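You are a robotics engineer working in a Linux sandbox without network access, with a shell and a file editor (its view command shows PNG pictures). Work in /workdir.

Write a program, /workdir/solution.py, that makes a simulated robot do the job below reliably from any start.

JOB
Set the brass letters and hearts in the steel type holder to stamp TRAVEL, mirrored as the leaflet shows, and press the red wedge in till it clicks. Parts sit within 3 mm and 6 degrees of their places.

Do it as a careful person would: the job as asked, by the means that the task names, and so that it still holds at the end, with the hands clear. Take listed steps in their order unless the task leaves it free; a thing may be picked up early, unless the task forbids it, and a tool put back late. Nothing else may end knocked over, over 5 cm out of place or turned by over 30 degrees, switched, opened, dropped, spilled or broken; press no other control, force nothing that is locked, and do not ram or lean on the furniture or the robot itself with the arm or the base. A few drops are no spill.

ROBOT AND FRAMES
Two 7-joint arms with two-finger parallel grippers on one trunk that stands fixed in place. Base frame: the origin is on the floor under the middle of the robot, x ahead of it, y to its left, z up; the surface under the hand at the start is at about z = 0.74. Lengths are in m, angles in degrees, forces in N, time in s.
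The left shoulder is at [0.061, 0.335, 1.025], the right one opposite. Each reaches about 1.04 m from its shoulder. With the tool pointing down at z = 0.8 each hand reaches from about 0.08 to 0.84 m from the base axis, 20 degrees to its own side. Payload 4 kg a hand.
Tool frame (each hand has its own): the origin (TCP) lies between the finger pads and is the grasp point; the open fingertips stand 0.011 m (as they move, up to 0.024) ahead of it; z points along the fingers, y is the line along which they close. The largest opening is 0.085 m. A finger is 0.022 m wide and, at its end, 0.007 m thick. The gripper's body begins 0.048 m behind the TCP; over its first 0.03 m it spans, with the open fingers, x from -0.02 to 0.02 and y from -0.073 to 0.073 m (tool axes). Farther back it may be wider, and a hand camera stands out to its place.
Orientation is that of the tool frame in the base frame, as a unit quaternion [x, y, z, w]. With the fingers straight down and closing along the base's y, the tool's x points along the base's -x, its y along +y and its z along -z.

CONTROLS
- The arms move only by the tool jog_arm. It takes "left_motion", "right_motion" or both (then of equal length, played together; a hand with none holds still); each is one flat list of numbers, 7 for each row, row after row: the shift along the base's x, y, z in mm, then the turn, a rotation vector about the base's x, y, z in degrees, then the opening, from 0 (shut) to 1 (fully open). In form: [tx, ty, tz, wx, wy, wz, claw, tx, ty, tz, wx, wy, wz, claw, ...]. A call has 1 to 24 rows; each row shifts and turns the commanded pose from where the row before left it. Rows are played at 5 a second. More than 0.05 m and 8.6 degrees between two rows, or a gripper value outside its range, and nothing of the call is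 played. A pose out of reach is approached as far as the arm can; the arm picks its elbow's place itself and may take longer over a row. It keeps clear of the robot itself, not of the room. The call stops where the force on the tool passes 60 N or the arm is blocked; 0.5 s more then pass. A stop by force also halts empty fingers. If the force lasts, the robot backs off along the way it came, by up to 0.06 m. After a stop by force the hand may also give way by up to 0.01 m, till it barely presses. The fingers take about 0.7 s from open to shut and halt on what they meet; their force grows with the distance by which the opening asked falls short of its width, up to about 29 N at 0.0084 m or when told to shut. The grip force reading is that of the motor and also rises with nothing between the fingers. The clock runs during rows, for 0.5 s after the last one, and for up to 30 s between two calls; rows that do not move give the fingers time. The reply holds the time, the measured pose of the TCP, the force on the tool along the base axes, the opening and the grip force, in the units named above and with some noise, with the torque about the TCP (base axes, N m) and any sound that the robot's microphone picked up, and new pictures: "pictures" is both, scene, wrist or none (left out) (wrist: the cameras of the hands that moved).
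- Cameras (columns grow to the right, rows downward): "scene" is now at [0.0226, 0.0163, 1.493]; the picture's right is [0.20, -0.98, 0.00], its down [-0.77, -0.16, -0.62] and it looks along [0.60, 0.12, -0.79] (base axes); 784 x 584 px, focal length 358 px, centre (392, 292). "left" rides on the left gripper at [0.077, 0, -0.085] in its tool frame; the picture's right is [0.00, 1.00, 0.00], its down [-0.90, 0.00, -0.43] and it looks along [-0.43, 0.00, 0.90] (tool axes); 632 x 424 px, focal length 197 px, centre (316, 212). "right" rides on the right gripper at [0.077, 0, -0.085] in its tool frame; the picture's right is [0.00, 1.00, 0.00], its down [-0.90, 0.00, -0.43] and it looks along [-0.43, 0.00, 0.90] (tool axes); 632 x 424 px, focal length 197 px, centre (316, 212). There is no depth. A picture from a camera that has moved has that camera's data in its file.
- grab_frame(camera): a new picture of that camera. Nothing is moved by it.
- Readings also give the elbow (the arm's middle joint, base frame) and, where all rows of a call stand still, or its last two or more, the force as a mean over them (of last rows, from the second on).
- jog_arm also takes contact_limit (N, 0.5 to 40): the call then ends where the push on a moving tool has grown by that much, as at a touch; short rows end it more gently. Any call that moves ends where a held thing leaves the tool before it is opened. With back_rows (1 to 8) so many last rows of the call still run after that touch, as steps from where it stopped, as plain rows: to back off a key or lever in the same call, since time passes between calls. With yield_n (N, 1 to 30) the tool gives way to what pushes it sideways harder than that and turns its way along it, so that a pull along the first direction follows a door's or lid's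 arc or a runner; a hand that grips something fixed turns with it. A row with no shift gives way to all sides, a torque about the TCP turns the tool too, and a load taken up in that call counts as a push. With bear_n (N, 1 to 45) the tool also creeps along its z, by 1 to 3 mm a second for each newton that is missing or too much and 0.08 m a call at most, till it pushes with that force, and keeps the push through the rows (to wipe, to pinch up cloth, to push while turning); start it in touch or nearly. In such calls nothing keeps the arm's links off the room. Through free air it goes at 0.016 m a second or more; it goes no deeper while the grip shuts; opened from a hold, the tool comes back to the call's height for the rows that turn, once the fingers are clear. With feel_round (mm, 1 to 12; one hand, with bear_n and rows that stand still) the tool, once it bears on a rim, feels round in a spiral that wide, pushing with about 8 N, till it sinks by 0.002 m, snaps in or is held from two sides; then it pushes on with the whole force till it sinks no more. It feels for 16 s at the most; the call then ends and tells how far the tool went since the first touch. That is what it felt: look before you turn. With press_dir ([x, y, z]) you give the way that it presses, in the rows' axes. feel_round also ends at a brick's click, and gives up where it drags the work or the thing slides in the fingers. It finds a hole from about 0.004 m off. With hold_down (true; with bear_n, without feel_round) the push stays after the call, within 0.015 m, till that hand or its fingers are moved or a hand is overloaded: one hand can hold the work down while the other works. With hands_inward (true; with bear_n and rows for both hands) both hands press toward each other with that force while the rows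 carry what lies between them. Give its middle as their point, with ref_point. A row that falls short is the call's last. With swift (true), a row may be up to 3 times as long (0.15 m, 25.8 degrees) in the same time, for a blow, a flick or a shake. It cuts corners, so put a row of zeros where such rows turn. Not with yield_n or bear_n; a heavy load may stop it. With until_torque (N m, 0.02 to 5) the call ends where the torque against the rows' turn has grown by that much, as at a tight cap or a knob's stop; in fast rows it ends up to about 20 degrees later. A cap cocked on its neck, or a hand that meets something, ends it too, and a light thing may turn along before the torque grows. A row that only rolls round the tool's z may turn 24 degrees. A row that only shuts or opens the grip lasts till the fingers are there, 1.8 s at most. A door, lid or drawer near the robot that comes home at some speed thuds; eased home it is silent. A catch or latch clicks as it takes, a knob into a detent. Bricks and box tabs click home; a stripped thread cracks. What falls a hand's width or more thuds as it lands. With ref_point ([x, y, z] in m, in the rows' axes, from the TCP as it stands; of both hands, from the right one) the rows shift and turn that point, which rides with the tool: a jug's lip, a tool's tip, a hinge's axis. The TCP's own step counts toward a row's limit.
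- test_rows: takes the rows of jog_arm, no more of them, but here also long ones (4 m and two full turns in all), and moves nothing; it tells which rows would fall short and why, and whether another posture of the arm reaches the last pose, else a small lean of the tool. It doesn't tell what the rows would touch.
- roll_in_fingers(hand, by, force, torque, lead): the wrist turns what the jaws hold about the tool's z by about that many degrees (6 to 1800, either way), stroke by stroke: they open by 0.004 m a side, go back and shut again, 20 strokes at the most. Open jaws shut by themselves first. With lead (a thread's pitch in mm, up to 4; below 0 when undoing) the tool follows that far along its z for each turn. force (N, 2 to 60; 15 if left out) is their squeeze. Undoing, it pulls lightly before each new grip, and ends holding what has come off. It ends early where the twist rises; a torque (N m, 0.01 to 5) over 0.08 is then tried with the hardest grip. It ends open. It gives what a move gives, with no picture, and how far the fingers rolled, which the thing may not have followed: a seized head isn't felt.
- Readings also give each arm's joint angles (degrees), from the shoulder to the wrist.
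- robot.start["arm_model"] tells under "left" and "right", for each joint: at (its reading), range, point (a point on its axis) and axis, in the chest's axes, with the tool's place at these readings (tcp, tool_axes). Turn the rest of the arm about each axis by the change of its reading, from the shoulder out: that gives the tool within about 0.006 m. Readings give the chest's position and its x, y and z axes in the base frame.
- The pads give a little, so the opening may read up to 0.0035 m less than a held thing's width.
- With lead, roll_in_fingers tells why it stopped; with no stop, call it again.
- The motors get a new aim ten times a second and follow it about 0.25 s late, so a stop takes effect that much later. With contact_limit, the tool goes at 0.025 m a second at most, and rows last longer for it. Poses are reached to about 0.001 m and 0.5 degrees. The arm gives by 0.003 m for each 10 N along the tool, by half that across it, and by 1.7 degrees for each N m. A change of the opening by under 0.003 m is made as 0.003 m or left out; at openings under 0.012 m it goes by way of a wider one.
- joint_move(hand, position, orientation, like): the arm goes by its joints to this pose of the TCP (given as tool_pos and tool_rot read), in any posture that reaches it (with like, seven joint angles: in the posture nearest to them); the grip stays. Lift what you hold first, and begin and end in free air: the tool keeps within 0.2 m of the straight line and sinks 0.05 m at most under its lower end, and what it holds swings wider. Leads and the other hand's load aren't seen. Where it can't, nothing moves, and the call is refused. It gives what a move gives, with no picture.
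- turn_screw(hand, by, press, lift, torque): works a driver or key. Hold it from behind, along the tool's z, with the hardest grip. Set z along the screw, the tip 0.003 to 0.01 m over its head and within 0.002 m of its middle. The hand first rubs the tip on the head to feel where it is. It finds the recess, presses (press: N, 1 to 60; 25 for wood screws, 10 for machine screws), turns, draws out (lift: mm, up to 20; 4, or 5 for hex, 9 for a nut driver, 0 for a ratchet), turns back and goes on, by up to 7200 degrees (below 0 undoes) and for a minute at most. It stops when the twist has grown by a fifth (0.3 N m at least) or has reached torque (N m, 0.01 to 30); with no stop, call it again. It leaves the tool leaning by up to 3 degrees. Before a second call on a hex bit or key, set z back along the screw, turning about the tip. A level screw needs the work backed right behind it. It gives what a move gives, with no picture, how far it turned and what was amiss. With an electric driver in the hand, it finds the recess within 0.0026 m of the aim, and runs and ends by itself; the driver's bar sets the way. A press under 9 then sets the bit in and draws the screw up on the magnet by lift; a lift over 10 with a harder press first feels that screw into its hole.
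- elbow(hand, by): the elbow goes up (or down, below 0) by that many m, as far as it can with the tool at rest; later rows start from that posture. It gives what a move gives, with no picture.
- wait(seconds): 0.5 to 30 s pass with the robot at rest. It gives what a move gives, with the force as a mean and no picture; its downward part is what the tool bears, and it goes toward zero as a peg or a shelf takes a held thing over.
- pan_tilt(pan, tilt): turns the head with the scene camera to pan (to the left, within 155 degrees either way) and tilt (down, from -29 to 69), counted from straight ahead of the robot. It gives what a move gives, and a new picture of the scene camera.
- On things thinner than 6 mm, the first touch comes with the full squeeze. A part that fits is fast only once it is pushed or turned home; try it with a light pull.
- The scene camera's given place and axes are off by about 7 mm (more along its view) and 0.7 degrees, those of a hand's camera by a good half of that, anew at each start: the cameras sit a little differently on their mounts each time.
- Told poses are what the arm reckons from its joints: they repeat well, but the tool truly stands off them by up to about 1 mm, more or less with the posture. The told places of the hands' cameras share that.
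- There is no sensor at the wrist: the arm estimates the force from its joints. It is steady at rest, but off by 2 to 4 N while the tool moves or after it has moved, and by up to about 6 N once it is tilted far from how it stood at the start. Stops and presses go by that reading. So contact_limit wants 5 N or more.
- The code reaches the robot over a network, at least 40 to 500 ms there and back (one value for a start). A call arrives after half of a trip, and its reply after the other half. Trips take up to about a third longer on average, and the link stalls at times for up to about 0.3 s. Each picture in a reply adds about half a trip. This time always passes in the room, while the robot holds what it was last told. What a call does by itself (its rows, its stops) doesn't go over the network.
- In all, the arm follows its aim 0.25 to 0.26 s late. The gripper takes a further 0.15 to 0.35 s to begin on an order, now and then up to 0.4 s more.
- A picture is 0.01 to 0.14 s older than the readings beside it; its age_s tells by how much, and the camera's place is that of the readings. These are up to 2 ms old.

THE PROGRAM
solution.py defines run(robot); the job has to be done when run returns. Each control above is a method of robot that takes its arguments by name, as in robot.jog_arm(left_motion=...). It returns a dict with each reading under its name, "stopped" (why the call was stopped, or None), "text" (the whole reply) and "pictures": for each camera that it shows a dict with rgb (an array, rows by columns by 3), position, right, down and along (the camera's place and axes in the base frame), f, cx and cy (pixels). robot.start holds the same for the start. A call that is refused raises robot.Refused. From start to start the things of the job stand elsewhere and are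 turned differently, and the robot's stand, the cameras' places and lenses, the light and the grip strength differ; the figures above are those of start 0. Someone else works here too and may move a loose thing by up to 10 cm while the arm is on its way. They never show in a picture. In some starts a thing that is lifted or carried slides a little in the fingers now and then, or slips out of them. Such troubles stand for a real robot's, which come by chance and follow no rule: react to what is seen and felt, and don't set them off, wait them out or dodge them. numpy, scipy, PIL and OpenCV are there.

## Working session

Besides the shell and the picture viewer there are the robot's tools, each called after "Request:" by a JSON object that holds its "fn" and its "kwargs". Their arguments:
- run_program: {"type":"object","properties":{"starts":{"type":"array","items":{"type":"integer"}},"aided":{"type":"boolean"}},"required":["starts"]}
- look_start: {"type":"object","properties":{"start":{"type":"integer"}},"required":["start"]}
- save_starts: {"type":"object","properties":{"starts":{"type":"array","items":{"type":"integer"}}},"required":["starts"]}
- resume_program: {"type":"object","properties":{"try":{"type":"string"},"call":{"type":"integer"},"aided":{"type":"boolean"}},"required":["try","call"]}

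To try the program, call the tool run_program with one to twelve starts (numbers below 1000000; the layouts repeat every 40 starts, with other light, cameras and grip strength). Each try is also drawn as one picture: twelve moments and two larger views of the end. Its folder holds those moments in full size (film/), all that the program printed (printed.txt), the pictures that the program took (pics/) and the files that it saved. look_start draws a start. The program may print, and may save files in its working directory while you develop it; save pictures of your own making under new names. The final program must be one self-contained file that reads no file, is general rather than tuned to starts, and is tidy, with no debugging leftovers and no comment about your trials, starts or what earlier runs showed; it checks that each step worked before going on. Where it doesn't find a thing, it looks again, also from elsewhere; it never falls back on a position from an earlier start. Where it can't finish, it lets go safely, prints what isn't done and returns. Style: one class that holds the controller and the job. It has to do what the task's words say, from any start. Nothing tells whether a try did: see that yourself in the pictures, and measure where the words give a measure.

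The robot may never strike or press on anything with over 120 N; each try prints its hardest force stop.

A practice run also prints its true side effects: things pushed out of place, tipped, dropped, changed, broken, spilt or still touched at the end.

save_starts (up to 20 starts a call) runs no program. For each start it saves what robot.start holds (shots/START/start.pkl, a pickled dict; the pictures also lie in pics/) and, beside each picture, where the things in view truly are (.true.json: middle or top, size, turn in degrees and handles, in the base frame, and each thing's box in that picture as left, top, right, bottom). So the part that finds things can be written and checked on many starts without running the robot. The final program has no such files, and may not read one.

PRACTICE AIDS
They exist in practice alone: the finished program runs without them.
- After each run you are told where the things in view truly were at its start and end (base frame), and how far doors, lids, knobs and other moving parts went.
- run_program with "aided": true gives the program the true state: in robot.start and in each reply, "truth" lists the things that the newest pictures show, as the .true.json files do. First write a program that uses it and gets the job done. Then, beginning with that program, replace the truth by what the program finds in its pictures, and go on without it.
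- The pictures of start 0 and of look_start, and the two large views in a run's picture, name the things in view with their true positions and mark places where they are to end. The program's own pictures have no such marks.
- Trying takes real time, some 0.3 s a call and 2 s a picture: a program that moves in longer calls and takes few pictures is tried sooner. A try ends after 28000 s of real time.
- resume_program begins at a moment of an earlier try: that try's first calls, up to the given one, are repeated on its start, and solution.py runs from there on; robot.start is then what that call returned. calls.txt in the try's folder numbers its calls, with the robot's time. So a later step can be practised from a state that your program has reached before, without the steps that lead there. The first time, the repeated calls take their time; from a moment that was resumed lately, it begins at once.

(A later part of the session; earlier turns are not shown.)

```bash
cd /workdir; sed -n 301,600p src/50_plan.py
```

```text
    # ---------------------------------------------------------------- finding the holder and the parts

    def move_holder(self, pose):
        """Notes a new pose of the holder, which takes along what is in it."""
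        for part in self.known():
            if self.over_holder(part.centre, 0):
                part.centre, part.axes = self.compose(pose, self.relative(self.holder, (part.centre, part.axes)))
        self.holder = pose
        self.map_heights()

    def view_holder(self, hand, guess, reach, heights=(0.165, 0.21, 0.25)):
        """Looks at the whole holder and notes its pose. Gives the picture, or None if the holder isn't there."""
        for _ in range(3):
            points = guess[0] + UP * HOLDER_SIZE[2] + (CORNERS * (HOLDER_SIZE + 2 * reach) * (1, 1, 0)) @ guess[1].T
            eyes = [(eye + along * guess[1][:, 0], cost) for along in (-0.02, 0, 0.02)
                    for eye, cost in self.eyes_over(hand, guess[0], heights)]
            view = self.look(hand, points, eyes)
            pose, clarity = self.fit_holder(view, guess, (0.1, reach)) if view else (None, 0)
            if clarity < HOLDER_CLARITY:
                break
            if np.all(np.abs(self.relative(guess, pose)[0]) < reach - MM):
                self.move_holder(pose)
                return view
            guess = pose
        return None

    def find_holder(self):
        """Finds the holder in the scene picture, and then from close by."""
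        first = self.holder is None
        for attempt in range(4):
            if attempt:
                self.turn_head(attempt)
            for guess in self.spot_holders(self.survey()):
                if first:
                    self.holder = guess
                    self.bound_heights()
                view = self.view_holder(self.ready(self.hand_for(guess[0])), guess, 30 * MM)
                if view and first:
                    self.mount["scene"][:3] = (self.holder[0] - guess[0]) @ self.scene.axes / MM
                    self.place_camera(self.scene, self.mount["scene"])
                    self.parts = self.known()
                    self.read_scene()
                if view:
                    return view
        raise Unfinished("the holder was not found")

    def turn_head(self, attempt):
        pan, tilt = self.robot.start["head pan, tilt"]
        self.state = self.robot.pan_tilt(pan=pan + 12 * (-1) ** attempt * (attempt % 3), tilt=min(tilt + 4, 65))

    def in_line(self):
        """The known parts in the channel, from the handle on, each with its pose in the holder."""
        placed = [(part, *self.relative(self.holder, (part.centre, part.axes))) for part in self.known()]
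        inside = [entry for entry in placed if np.all(np.abs(entry[1][:2]) < CHANNEL_MOUTH / 2)]
        return sorted(inside, key=lambda entry: entry[1][0])

    def place_of(self, index):
        """The pose in the holder of the part with this number, the wedge being the last."""
        sizes = [self.size_of(kind) for kind in (LINE + ("wedge",))[:index + 1]]
        along = sum(size[0] for size in sizes) - sizes[-1][0] / 2 - CHANNEL_LENGTH / 2
        return np.array([along, 0.0, CHANNEL_FLOOR + sizes[-1][2] / 2]), np.eye(3)

    def read_channel(self, view):
        """Reads the types in the channel and counts those that stand right, from the handle on."""
        plane = (self.holder[0] + UP * (CHANNEL_FLOOR + TYPE_HEIGHT), self.holder[1])
        self.note(self.read_plane(view, plane, (CHANNEL_LENGTH / 2, 4 * MM)))
        self.note_parts(view)
        right = [part.kind == kind and self.angle_between(axes, np.eye(3)) < 12 and abs(centre[1]) < 3.5 * MM
                 for (part, centre, axes), kind in zip(self.in_line(), LINE)]
        self.count = (right + [False]).index(False)

    def read_line(self, hand):
        """Looks at the holder and reads the line; once more from higher up if something in it stays unread."""
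        for heights in ((0.165, 0.21, 0.25), (0.2, 0.24)):
            view = self.view_holder(hand, self.holder, 10 * MM, heights) or self.find_holder()
            self.read_channel(view)
            if not any(part.kind is None and self.over_holder(part.centre) for part in self.parts):
                break
        return view

    def examine(self, lead, kind):
        """Looks at a lead from above and, unless that settles it, from four sides to see how it lies."""
        lead.visits += 1
        hand = self.ready(self.hand_for(lead.centre))
        view = self.look_at(hand, lead.centre)
        if view and self.over_holder(lead.centre, 0):
            self.read_channel(view)
        outlines = [view and self.outline(view, kind, lead.centre)]
        box = outlines[0] and self.fit_lying(outlines, kind, lead.centre)
        if not box or box.match < -2.2:
            return
        square = self.heading(box.axes[:, np.abs(box.axes[2]).argmin()]) % 90
        for turn in (45, 135, 225, 315):
            eyes = [(np.array([*box.centre[:2], self.table + height]) + span * self.turn(UP, square + turn)[:, 0], cost)
                    for span, height, cost in ((0.13, 0.16, 0), (0.1, 0.16, 1), (0.12, 0.2, 2), (0.07, 0.17, 4))]
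            view = self.look_at(hand, box.centre, eyes)
            if any(self.apart(part.centre, box.centre) < 8 * MM for part in self.known()):
                return
            outlines.append(view and self.outline(view, kind, box.centre))
        part = self.fit_part([outline for outline in outlines if outline], kind, box.centre)
        if part and (kind == "wedge" or self.fallen(part)):
            self.note([part])

    def fallen(self, part):
        """Whether an unread piece of brass can be the type that was last let go."""
        near = part.kind in self.last_seen and self.apart(part.centre, self.last_seen[part.kind]) < 0.3
        return near and (part.axes[2, 2] < 0.98 or self.over_holder(part.centre))

    def known(self):
        return [part for part in self.parts if part.axes is not None]

    def wanted(self):
        return (LINE + ("wedge",))[self.count]

    def find(self, kind):
        """A loose part of this kind, after a search for all of them that the line needs; None if it needs none now."""
        for attempt in range(4):
            if attempt:
                self.setbacks += 1
                self.turn_head(attempt)
                self.survey()
            expected = np.array([*self.last_seen.get(kind, self.holder[0])[:2], self.table + TYPE_HEIGHT / 2])
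            radius = 0.1 * attempt + 0.13 * (kind in self.last_seen)
            self.unsearched = [spot for spot in self.lattice((expected, np.eye(3)), (radius, radius), 0.04).reshape(-1, 3)
                               if self.apart(spot, expected) < radius and self.height_at(spot[None])[0] < 60 * MM
                               and self.on_table(spot)]
            for _ in range(30):
                if kind != self.wanted():
                    return None
                standing = [entry[0] for entry in self.in_line()[:self.count]]
                loose = [part for part in self.known() if part.kind == kind and all(part is not other for other in standing)]
                if loose and (attempt > 1 or len(loose) >= LINE[self.count:].count(kind)):
                    return min(loose, key=lambda part: self.apart(part.centre, self.holder[0]) - self.over_holder(part.centre))
                leads = [part for part in self.parts if part.axes is None and (part.kind == "wedge") == (kind == "wedge")
                         and part.visits <= attempt and self.apart(part.centre, self.holder[0]) < 0.45 + 0.05 * attempt]
                lead = min(leads, key=lambda part: self.apart(part.centre, expected), default=None)
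                self.unsearched.sort(key=lambda spot: self.apart(spot, expected))
                if lead and (not self.unsearched or self.apart(lead.centre, expected) < radius + 0.1):
                    self.examine(lead, kind)
                elif self.unsearched:
                    spot = self.unsearched.pop(0)
                    self.look_at(self.ready(self.hand_for(spot)), spot)
                else:
                    break
        raise Unfinished(f"the {kind} was not found")

    def confirm(self, part, plan):
        """The part as the hand that is to take it sees it just before, or None if it isn't as it was."""
        self.ready(plan.hand)
        self.last_seen[part.kind] = part.centre
        view = self.look_at(plan.hand, part.centre, near=plan.pose)
        if view is None:
            return None
        self.parts = [other for other in self.parts if self.apart(other.centre, part.centre) > 12 * MM]
        seen = []
        if part.match > 0:
            face = (part.centre + part.axes[:, 2] * TYPE_HEIGHT / 2, part.axes)
            seen = [again for again in self.read_plane(view, face, (10 * MM, 10 * MM)) if again.kind == part.kind]
        elif outline := self.outline(view, part.kind, part.centre):
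            again = self.fit_outline([outline], part.kind, (part.centre, part.axes))
            shift = self.apart(again.centre, part.centre)
            if again.match > -1.2 and shift < 4 * MM and not self.over_holder(part.centre):
                seen = [again]
            elif shift < 7 * MM and (part.axes[2, 2] < 0.98 or self.over_holder(part.centre)):
                seen = [part]
        if not seen:
            return self.note_parts(view)
        self.note(seen[:1])
        return seen[0]

    # ---------------------------------------------------------------- planning a move

    def free_spots(self, near, but=None):
        """Places on the table with room all round that both hands reach well, the best first."""
        points = self.lattice((np.array([0.5, 0.0, self.table]), np.eye(3)), (0.12, 0.24), 0.02).reshape(-1, 3)
        room = np.minimum(np.min([self.beyond(points, box) for box in self.boxes(but)], 0), 0.08)
        edge = self.height_at(points, ndimage.maximum_filter(self.heights, 11))
        cost = (((0.08 - room) / 0.02) ** 2 + edge / 0.05 + np.abs(points[:, 1]) / 0.1
                + np.abs(points[:, 0] - 0.48) / 0.1 + np.linalg.norm((points - near)[:, :2], axis=1) / 0.3)
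        spots = []
        for point in points[np.argsort(cost)]:
            if len(spots) < 3 and all(self.apart(point, other) > 0.06 for other in spots):
                spots.append(point)
        return spots

    def grip_on(self, part, hand, closing, tilt, tip, boxes):
        """A grip with the fingertips' middle at tip, leaned about the line along which the fingers close."""
        axes = self.turn(closing, tilt) @ np.array([np.cross(closing, -UP), closing, -UP]).T
        pose = (tip - FINGER_REACH * axes[:, 2], axes)
        width = np.abs(closing @ part.axes) @ self.size_of(part.kind)
        grip = SimpleNamespace(part=part, hand=hand, pose=pose, width=width, cost=self.burden(hand, pose), goal=None,
                               seat=self.seat_of(part, pose), opening=width + 13 * MM)
        if np.isfinite(grip.cost):
            cost, grip.opening = min((self.crowding(pose, width + play * MM, boxes) + extra, width + play * MM)
                                     for play, extra in ((13, 0), (9, 0.5), (6, 2)))
            grip.cost += cost + 0.5 * self.crowding(pose, width - 6 * MM, boxes) + 0.5 * (hand in self.parked)
        return grip

    def seat_of(self, part, pose):
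        """The pose that a part has in the hand once the fingers have shut on it and squared it."""
        centre, axes = self.relative(pose, (part.centre, part.axes))
        across = axes[:, np.abs(axes[1]).argmax()]
        return centre * (1, 0, 1), Rotation.from_rotvec(np.cross(across, (0, np.sign(across[1]), 0))).as_matrix() @ axes

    def tool_for(self, seat, pose):
        """The tool's pose that brings a part with this seat in the hand to a pose."""
        axes = pose[1] @ seat[1].T
        return pose[0] - axes @ seat[0], axes

    def plan(self, part, hands=HANDS):
        """The best next move for a part: into the holder, or else to a free spot, nearer to upright if it can be."""
        boxes = [box for box in self.boxes(part) if self.apart(box[0], part.centre) < 0.35]
        height = np.abs(part.axes[2]) @ self.size_of(part.kind)
        level = [self.unit(axis * (1, 1, 0)) for axis in part.axes.T if abs(axis[2]) < 0.8]
        closings = [sign * axis for axis in level for sign in (1, -1)]
        plans = []
        sure = part.match > 0 or not self.over_holder(part.centre)
        if sure and part.axes[2, 2] > 0.98:
            plans = self.insertions(part, hands, closings, height, boxes)
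        elif sure and np.abs(part.axes[2]).max() > 0.98:
            plans = self.tippings(part, hands, closings, height, boxes)
        if min((plan.cost for plan in plans), default=np.inf) > DETOUR:
            plans += self.removals(part, hands, closings, height, boxes)
        return min((plan for plan in plans if plan.cost < 80), key=lambda plan: plan.cost, default=None)

    def insertions(self, part, hands, closings, height, boxes):
        grips = []
        place = self.compose(self.holder, self.place_of(self.count))
        forward = self.unit(part.axes[:, 0] * (1, 1, 0))
        for hand, closing, tilt in itertools.product(hands, closings, (0, 6, -6, 12, -12, 18, -18)):
            if abs(closing @ part.axes[:, 1]) > 0.9:
                # The fingers stay above the rim, and flush with the side that meets the line.
                backward_lean = max(0.0, self.turn(closing, tilt)[:, 2] @ -forward)
                offset = FINGER_HALF_WIDTH - self.size_of(part.kind)[0] / 2 + MM + 8 * MM * backward_lean
                rise = HOLDER_SIZE[2] - CHANNEL_FLOOR + 1.5 * MM + FINGER_HALF_WIDTH * abs(np.sin(np.radians(tilt)))
                tip = part.centre + offset * forward + (rise - height / 2) * UP
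                grips.append(self.grip_on(part, hand, closing, tilt, tip, boxes))
                pose = self.tool_for(grips[-1].seat, place)
                grips[-1].cost += self.burden(hand, pose) + abs(tilt) / 8
        return grips

    def with_goal(self, grips, goals):
        """Gives each of the best grips its best goal: a free spot, with one of the attitudes goals(grip)."""
        grips = sorted((grip for grip in grips if np.isfinite(grip.cost)), key=lambda grip: grip.cost)[:8]
        if grips:
            spots, boxes = self.free_spots(grips[0].part.centre, grips[0].part), self.boxes(grips[0].part)
        for grip in grips:
            least = np.inf
            for rank, spot in enumerate(spots):
                for axes in goals(grip):
                    goal = (spot - UP * (self.shape_of(grip.part.kind) @ axes[2]).min(), axes)
                    pose = self.tool_for(grip.seat, goal)
                    cost = rank / 2 + self.burden(grip.hand, pose) + self.angle_between(pose[1], grip.pose[1]) / 180
                    if cost < least and (cost := cost + self.crowding(pose, grip.opening, boxes)) < least:
                        least, grip.goal = cost, goal
            grip.cost += least
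        return grips

    def tippings(self, part, hands, closings, height, boxes):
        grips = []
        for hand, closing, tilt in itertools.product(hands, closings, (55, -55, 35, -35)):
            roll = self.turn(closing, -90 * np.sign(tilt))
            if (roll @ part.axes)[2, 2] > part.axes[2, 2] + 0.5:
                rise = max(2.5 * MM + FINGER_HALF_WIDTH * abs(np.sin(np.radians(tilt))) - height / 2, 0)
                grips.append(self.grip_on(part, hand, closing, tilt, part.centre + rise * UP + 1.5 * MM * roll[2], boxes))
                grips[-1].rolled = roll @ grips[-1].pose[1] @ grips[-1].seat[1]
        return self.with_goal(grips, lambda grip: [self.turn(UP, yaw) @ grip.rolled for yaw in range(0, 360, 20)])

    def removals(self, part, hands, closings, height, boxes):
        grips = []
        leaning = np.abs(part.axes[2]).max() < 0.98  # then the pads must reach below its middle
        depths = height / 2 + np.array([5, 2.5, 0, -2.5]) * MM if leaning else np.array([11.5, 7, 4.5]) * MM
        for hand, closing, tilt, offset, depth in itertools.product(hands, closings, (0, 12, -12, 25, -25),
                                                                    (0, 5, -5, 9, -9), depths):
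            rise = height / 2 - depth + 0.7 * FINGER_HALF_WIDTH * abs(np.sin(np.radians(tilt)))
            grips.append(self.grip_on(part, hand, closing, tilt,
                                      part.centre + offset * MM * np.cross(closing, UP) + rise * UP, boxes))
            grips[-1].cost += (DETOUR + abs(tilt) / 12 + (offset / 6) ** 2 + ((depths[0] - depth) / (3 * MM)) ** 2
                               + 20 * (1 - np.abs(closing @ part.axes).max()))
        if abs(part.axes[2, 2]) > 0.9:
            turn = self.heading(self.holder[1][:, 1]) - self.heading(part.axes[:, 1])
        else:
            turn = 90 - self.heading(part.axes[:, 2])
        return self.with_goal(grips, lambda grip: [self.turn(UP, turn + half) @ grip.pose[1] @ grip.seat[1]
                                                   for half in (0, 180)])
```

```bash
cd /workdir; cat src/60_job.py
```

```text
    # ---------------------------------------------------------------- handling

    def dropped(self):
        """Whether the fingers have lost the part that they were carrying."""
        return self.held is not None and self.state[f"{self.held.hand}_finger_gap"] < 10 * MM

    def take(self, grip):
        """Picks a part up. Tells whether the hand has it."""
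        hand, (position, axes) = grip.hand, grip.pose
        above = (position + 26 * MM * UP, axes)
        if not self.travel(hand, above, gap=grip.opening):
            return False
        self.parts = [part for part in self.parts if part is not grip.part]
        self.settle(hand, above)
        self.shift(hand, (position[2] - self.pose(hand)[0][2]) * UP, step=5 * MM, contact_limit=8)
        if self.pose(hand)[0][2] < position[2] + 2 * MM:
            self.settle(hand, grip.pose)
            self.play(hand, [], gap=0.0, rest=2)
            self.held = grip
            grip.seat = self.seat_of(grip.part, (self.pose(hand)[0], axes))
            if not self.dropped() and (grip.goal or self.state[f"{hand}_finger_gap"] < grip.width + 3 * MM):
                self.shift(hand, 30 * MM * UP, step=10 * MM)
                if not self.dropped():
                    return True
        if grip.goal or not self.held:
            self.unreached.append((hand, grip.pose))
        self.let_go(grip)
        return False

    def let_go(self, grip):
        """Opens the fingers, draws them up, and leaves a lead to the part that was in them."""
        centre = np.append(self.compose(self.pose(grip.hand), grip.seat)[0][:2], self.table + TYPE_HEIGHT / 2)
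        self.parts.append(self.new_part("wedge" if grip.part.kind == "wedge" else None, centre, view=grip.part.view))
        self.last_seen[grip.part.kind] = centre
        self.held = None
        self.play(grip.hand, [], gap=min(grip.opening, grip.width + 9 * MM), rest=1)
        self.shift(grip.hand, 28 * MM * UP, step=10 * MM)

    def put_down(self, goal):
        """Sets the held part on the table at a pose, or turned from it if the arm doesn't get there."""
        grip = self.held
        for turn in (0, 40, -40, 90, -90, 180):
            position, axes = self.tool_for(grip.seat, (goal[0], self.turn(UP, turn) @ goal[1]))
            if turn and self.burden(grip.hand, (position, axes)) + self.crowding((position, axes), 0, self.boxes()) > 8:
                continue
            if self.travel(grip.hand, (position + 14 * MM * UP, axes)) or self.dropped():
                break
        if not self.dropped():
            self.shift(grip.hand, (position[2] - 2.5 * MM - self.pose(grip.hand)[0][2]) * UP, step=3 * MM, contact_limit=6)
        self.let_go(grip)

    def set_aside(self):
        """Puts the held part down on a free spot, to be taken afresh."""
        grip = self.held
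        if self.dropped():
            return self.let_go(grip)
        position, axes = self.compose(self.pose(grip.hand), grip.seat)
        self.put_down((self.free_spots(position)[0] - UP * (self.shape_of(grip.part.kind) @ axes[2]).min(), axes))

    def glance_at_holder(self, place):
        """Checks the holder's pose with the tool turned as it will be to set the held part. Tells whether it could."""
        end = np.sign(place[0][0]) * HOLDER_SIZE[0] / 2
        stretch = np.array([(end * share, side * HOLDER_SIZE[1] / 2, HOLDER_SIZE[2])
                            for share in (1.05, -0.25) for side in (-1, 1)])
        near = self.tool_for(self.held.seat, self.compose(self.holder, place))
        eyes = [(self.holder[0] + self.holder[1] @ (along, 0, height), (height - 0.17) / 0.02)
                for along in np.arange(-0.2, 0.2, 0.01) for height in (0.15, 0.17, 0.19, 0.21)
                if height - (near[1] @ CAMERA_MOUNT)[2] > CRUISE - 8 * MM]
        view = self.look(self.held.hand, self.holder[0] + stretch @ self.holder[1].T, eyes, near, turning=False)
        pose, clarity = self.fit_holder(view, self.holder, (7 * MM, 7 * MM)) if view else (None, 0)
        if clarity < HOLDER_CLARITY or self.apart(pose[0], self.holder[0]) > 3 * MM:
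            return False
        self.move_holder(pose)
        return True

    def insert(self):
        """Brings the held part over the holder, takes a last look, and sets it in its place."""
        grip, place = self.held, self.place_of(self.count)
        if (self.glance_at_holder(place) or self.view_holder(grip.hand, self.holder, 10 * MM)) and self.lower_in(place):
            self.let_go(grip)
        else:
            self.set_aside()

    def lower_in(self, place):
        """Lowers the held part into the channel and slides it up to the line. Tells whether it went in."""
        grip, hand = self.held, self.held.hand
        forward = self.holder[1][:, 0]
        wedge = grip.part.kind == "wedge"
        position, axes = self.tool_for(grip.seat, self.compose(self.holder, place))
        above = (position + (0.5 if wedge else 3) * MM * forward + 28 * MM * UP, axes)
        if not self.travel(hand, above) or self.dropped():
            return False
        self.settle(hand, above)
        self.shift(hand, (position[2] - 0.3 * MM - self.pose(hand)[0][2]) * UP, step=3 * MM, contact_limit=8)
        self.report("down", position)
        reached = self.pose(hand)[0]
        if reached[2] > position[2] + 6 * MM:
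            self.shift(hand, 30 * MM * UP, step=10 * MM)
            return False
        if not wedge:
            left = (position - 0.8 * MM * forward - reached) @ forward
            self.shift(hand, (reached[2] + 0.3 * MM - self.aim[hand][0][2]) * UP)
            self.shift(hand, left * forward, step=MM, rest=1)
            self.report("slid", position)
        return True

    def point_at(self, hand, tip):
        """Brings the shut fingertips, pointing down and set along the line, to a point. Gives the hand, or None."""
        options = []
        for other, sign, tilt in itertools.product(sorted(self.calibrated), (1, -1), (0, 5, -5, 10, -10)):
            closing = sign * self.holder[1][:, 1]
            axes = self.turn(closing, tilt) @ np.array([np.cross(closing, -UP), closing, -UP]).T
            pose = (tip - SHUT_REACH * axes[:, 2], axes)
            cost = self.burden(other, pose) + abs(tilt) / 3 + (other != hand)
            options.append((cost + self.angle_between(axes, self.aim[other][1]) / 180, other, pose))
        _, hand, pose = min(options, key=lambda option: option[0])
        if not self.travel(hand, pose, gap=0.0):
            return None
        self.settle(hand, pose)
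        return hand

    def close_up(self, hand):
        """Pushes the line up to the handle's end if there is a gap in it. Tells whether it did."""
        if self.count == 0 or len(self.in_line()) > self.count:
            return False
        part, centre, _ = self.in_line()[-1]
        slack = centre[0] - self.place_of(self.count - 1)[0][0]
        behind = centre[0] + self.size_of(part.kind)[0] / 2 + FINGER_HALF_WIDTH + 4 * MM
        tip = self.holder[0] + self.holder[1] @ (behind, 0, HOLDER_SIZE[2] + 4 * MM)
        if slack < 1.8 * MM or any(lead.axes is None and self.over_holder(lead.centre) for lead in self.parts):
            return False
        hand = self.point_at(hand, tip + 18 * MM * UP)
        if hand:
            if self.shift(hand, -18 * MM * UP, step=4 * MM, contact_limit=6):
                self.shift(hand, -(slack + 5 * MM) * self.holder[1][:, 0], step=2 * MM, rest=1)
                self.shift(hand, 4 * MM * self.holder[1][:, 0])
            self.shift(hand, 25 * MM * UP)
        return True

    def press_wedge(self, hand):
        """Presses the wedge down with the shut fingertips till it clicks."""
        place = self.compose(self.holder, self.place_of(len(LINE)))[0]
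        hand = self.point_at(hand, place + 5 * MM * self.holder[1][:, 0] + UP * (WEDGE_SIZE[2] / 2 + 14 * MM))
        if hand:
            above = self.aim[hand]
            self.shift(hand, -16 * MM * UP, step=2 * MM, contact_limit=6)
            self.pressing = above[0][2] - self.pose(hand)[0][2] > 6 * MM  # any higher, and it isn't in its slot
            for _ in range(20 * self.pressing):
                if self.clicked or self.force(hand)[2] > 53 or not self.shift(hand, -2.5 * MM * UP, rest=2):
                    break
                self.report("press", above[0])
            self.move(hand, above, step=8 * MM)
            self.pressing = False

    # ---------------------------------------------------------------- the job

    def advance(self):
        """Makes one move with the part that is next in turn."""
        part = self.find(self.wanted())
        plan = part and self.plan(part)
        if part and not plan:
            if self.setbacks > 3:
                raise Unfinished(f"no hand can take the {part.kind}")
            part.kind, part.axes = part.kind if part.kind == "wedge" else None, None
        part = plan and self.confirm(part, plan)
        plan = part and self.plan(part, [plan.hand])
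        self.report("plan", plan)
        self.setbacks += 1
        if not plan or not self.take(plan):
            return
        self.setbacks = 0
        if plan.goal:
            self.put_down(plan.goal)
            return
        self.clicked = False
        self.insert()
        view = self.read_line(plan.hand)
        self.report("line", view)
        if self.close_up(plan.hand):
            self.report("line", self.read_line(plan.hand))
        elif part.kind == "wedge":
            place = self.compose(self.holder, self.place_of(len(LINE)))
            if self.shows(view, self.new_part("wedge", place[0] + UP * WEDGE_SIZE[2] / 2)):
                self.press_wedge(plan.hand)
                self.report("line", self.read_line(plan.hand))

    def report(self, what, value):
        pass

    def run(self):
        try:
            self.find_holder()
            for _ in range(60):
                self.advance()
                if self.clicked:
                    print("TRAVEL is set, and the wedge has clicked.", self.count)
                    break
        except (Unfinished, self.robot.Refused) as trouble:
            print(f"Not finished: {trouble}.")
            if self.held:
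                self.set_aside()
        for hand in HANDS:
            self.park(hand)


def run(robot):
    TypeSetter(robot).run()
```

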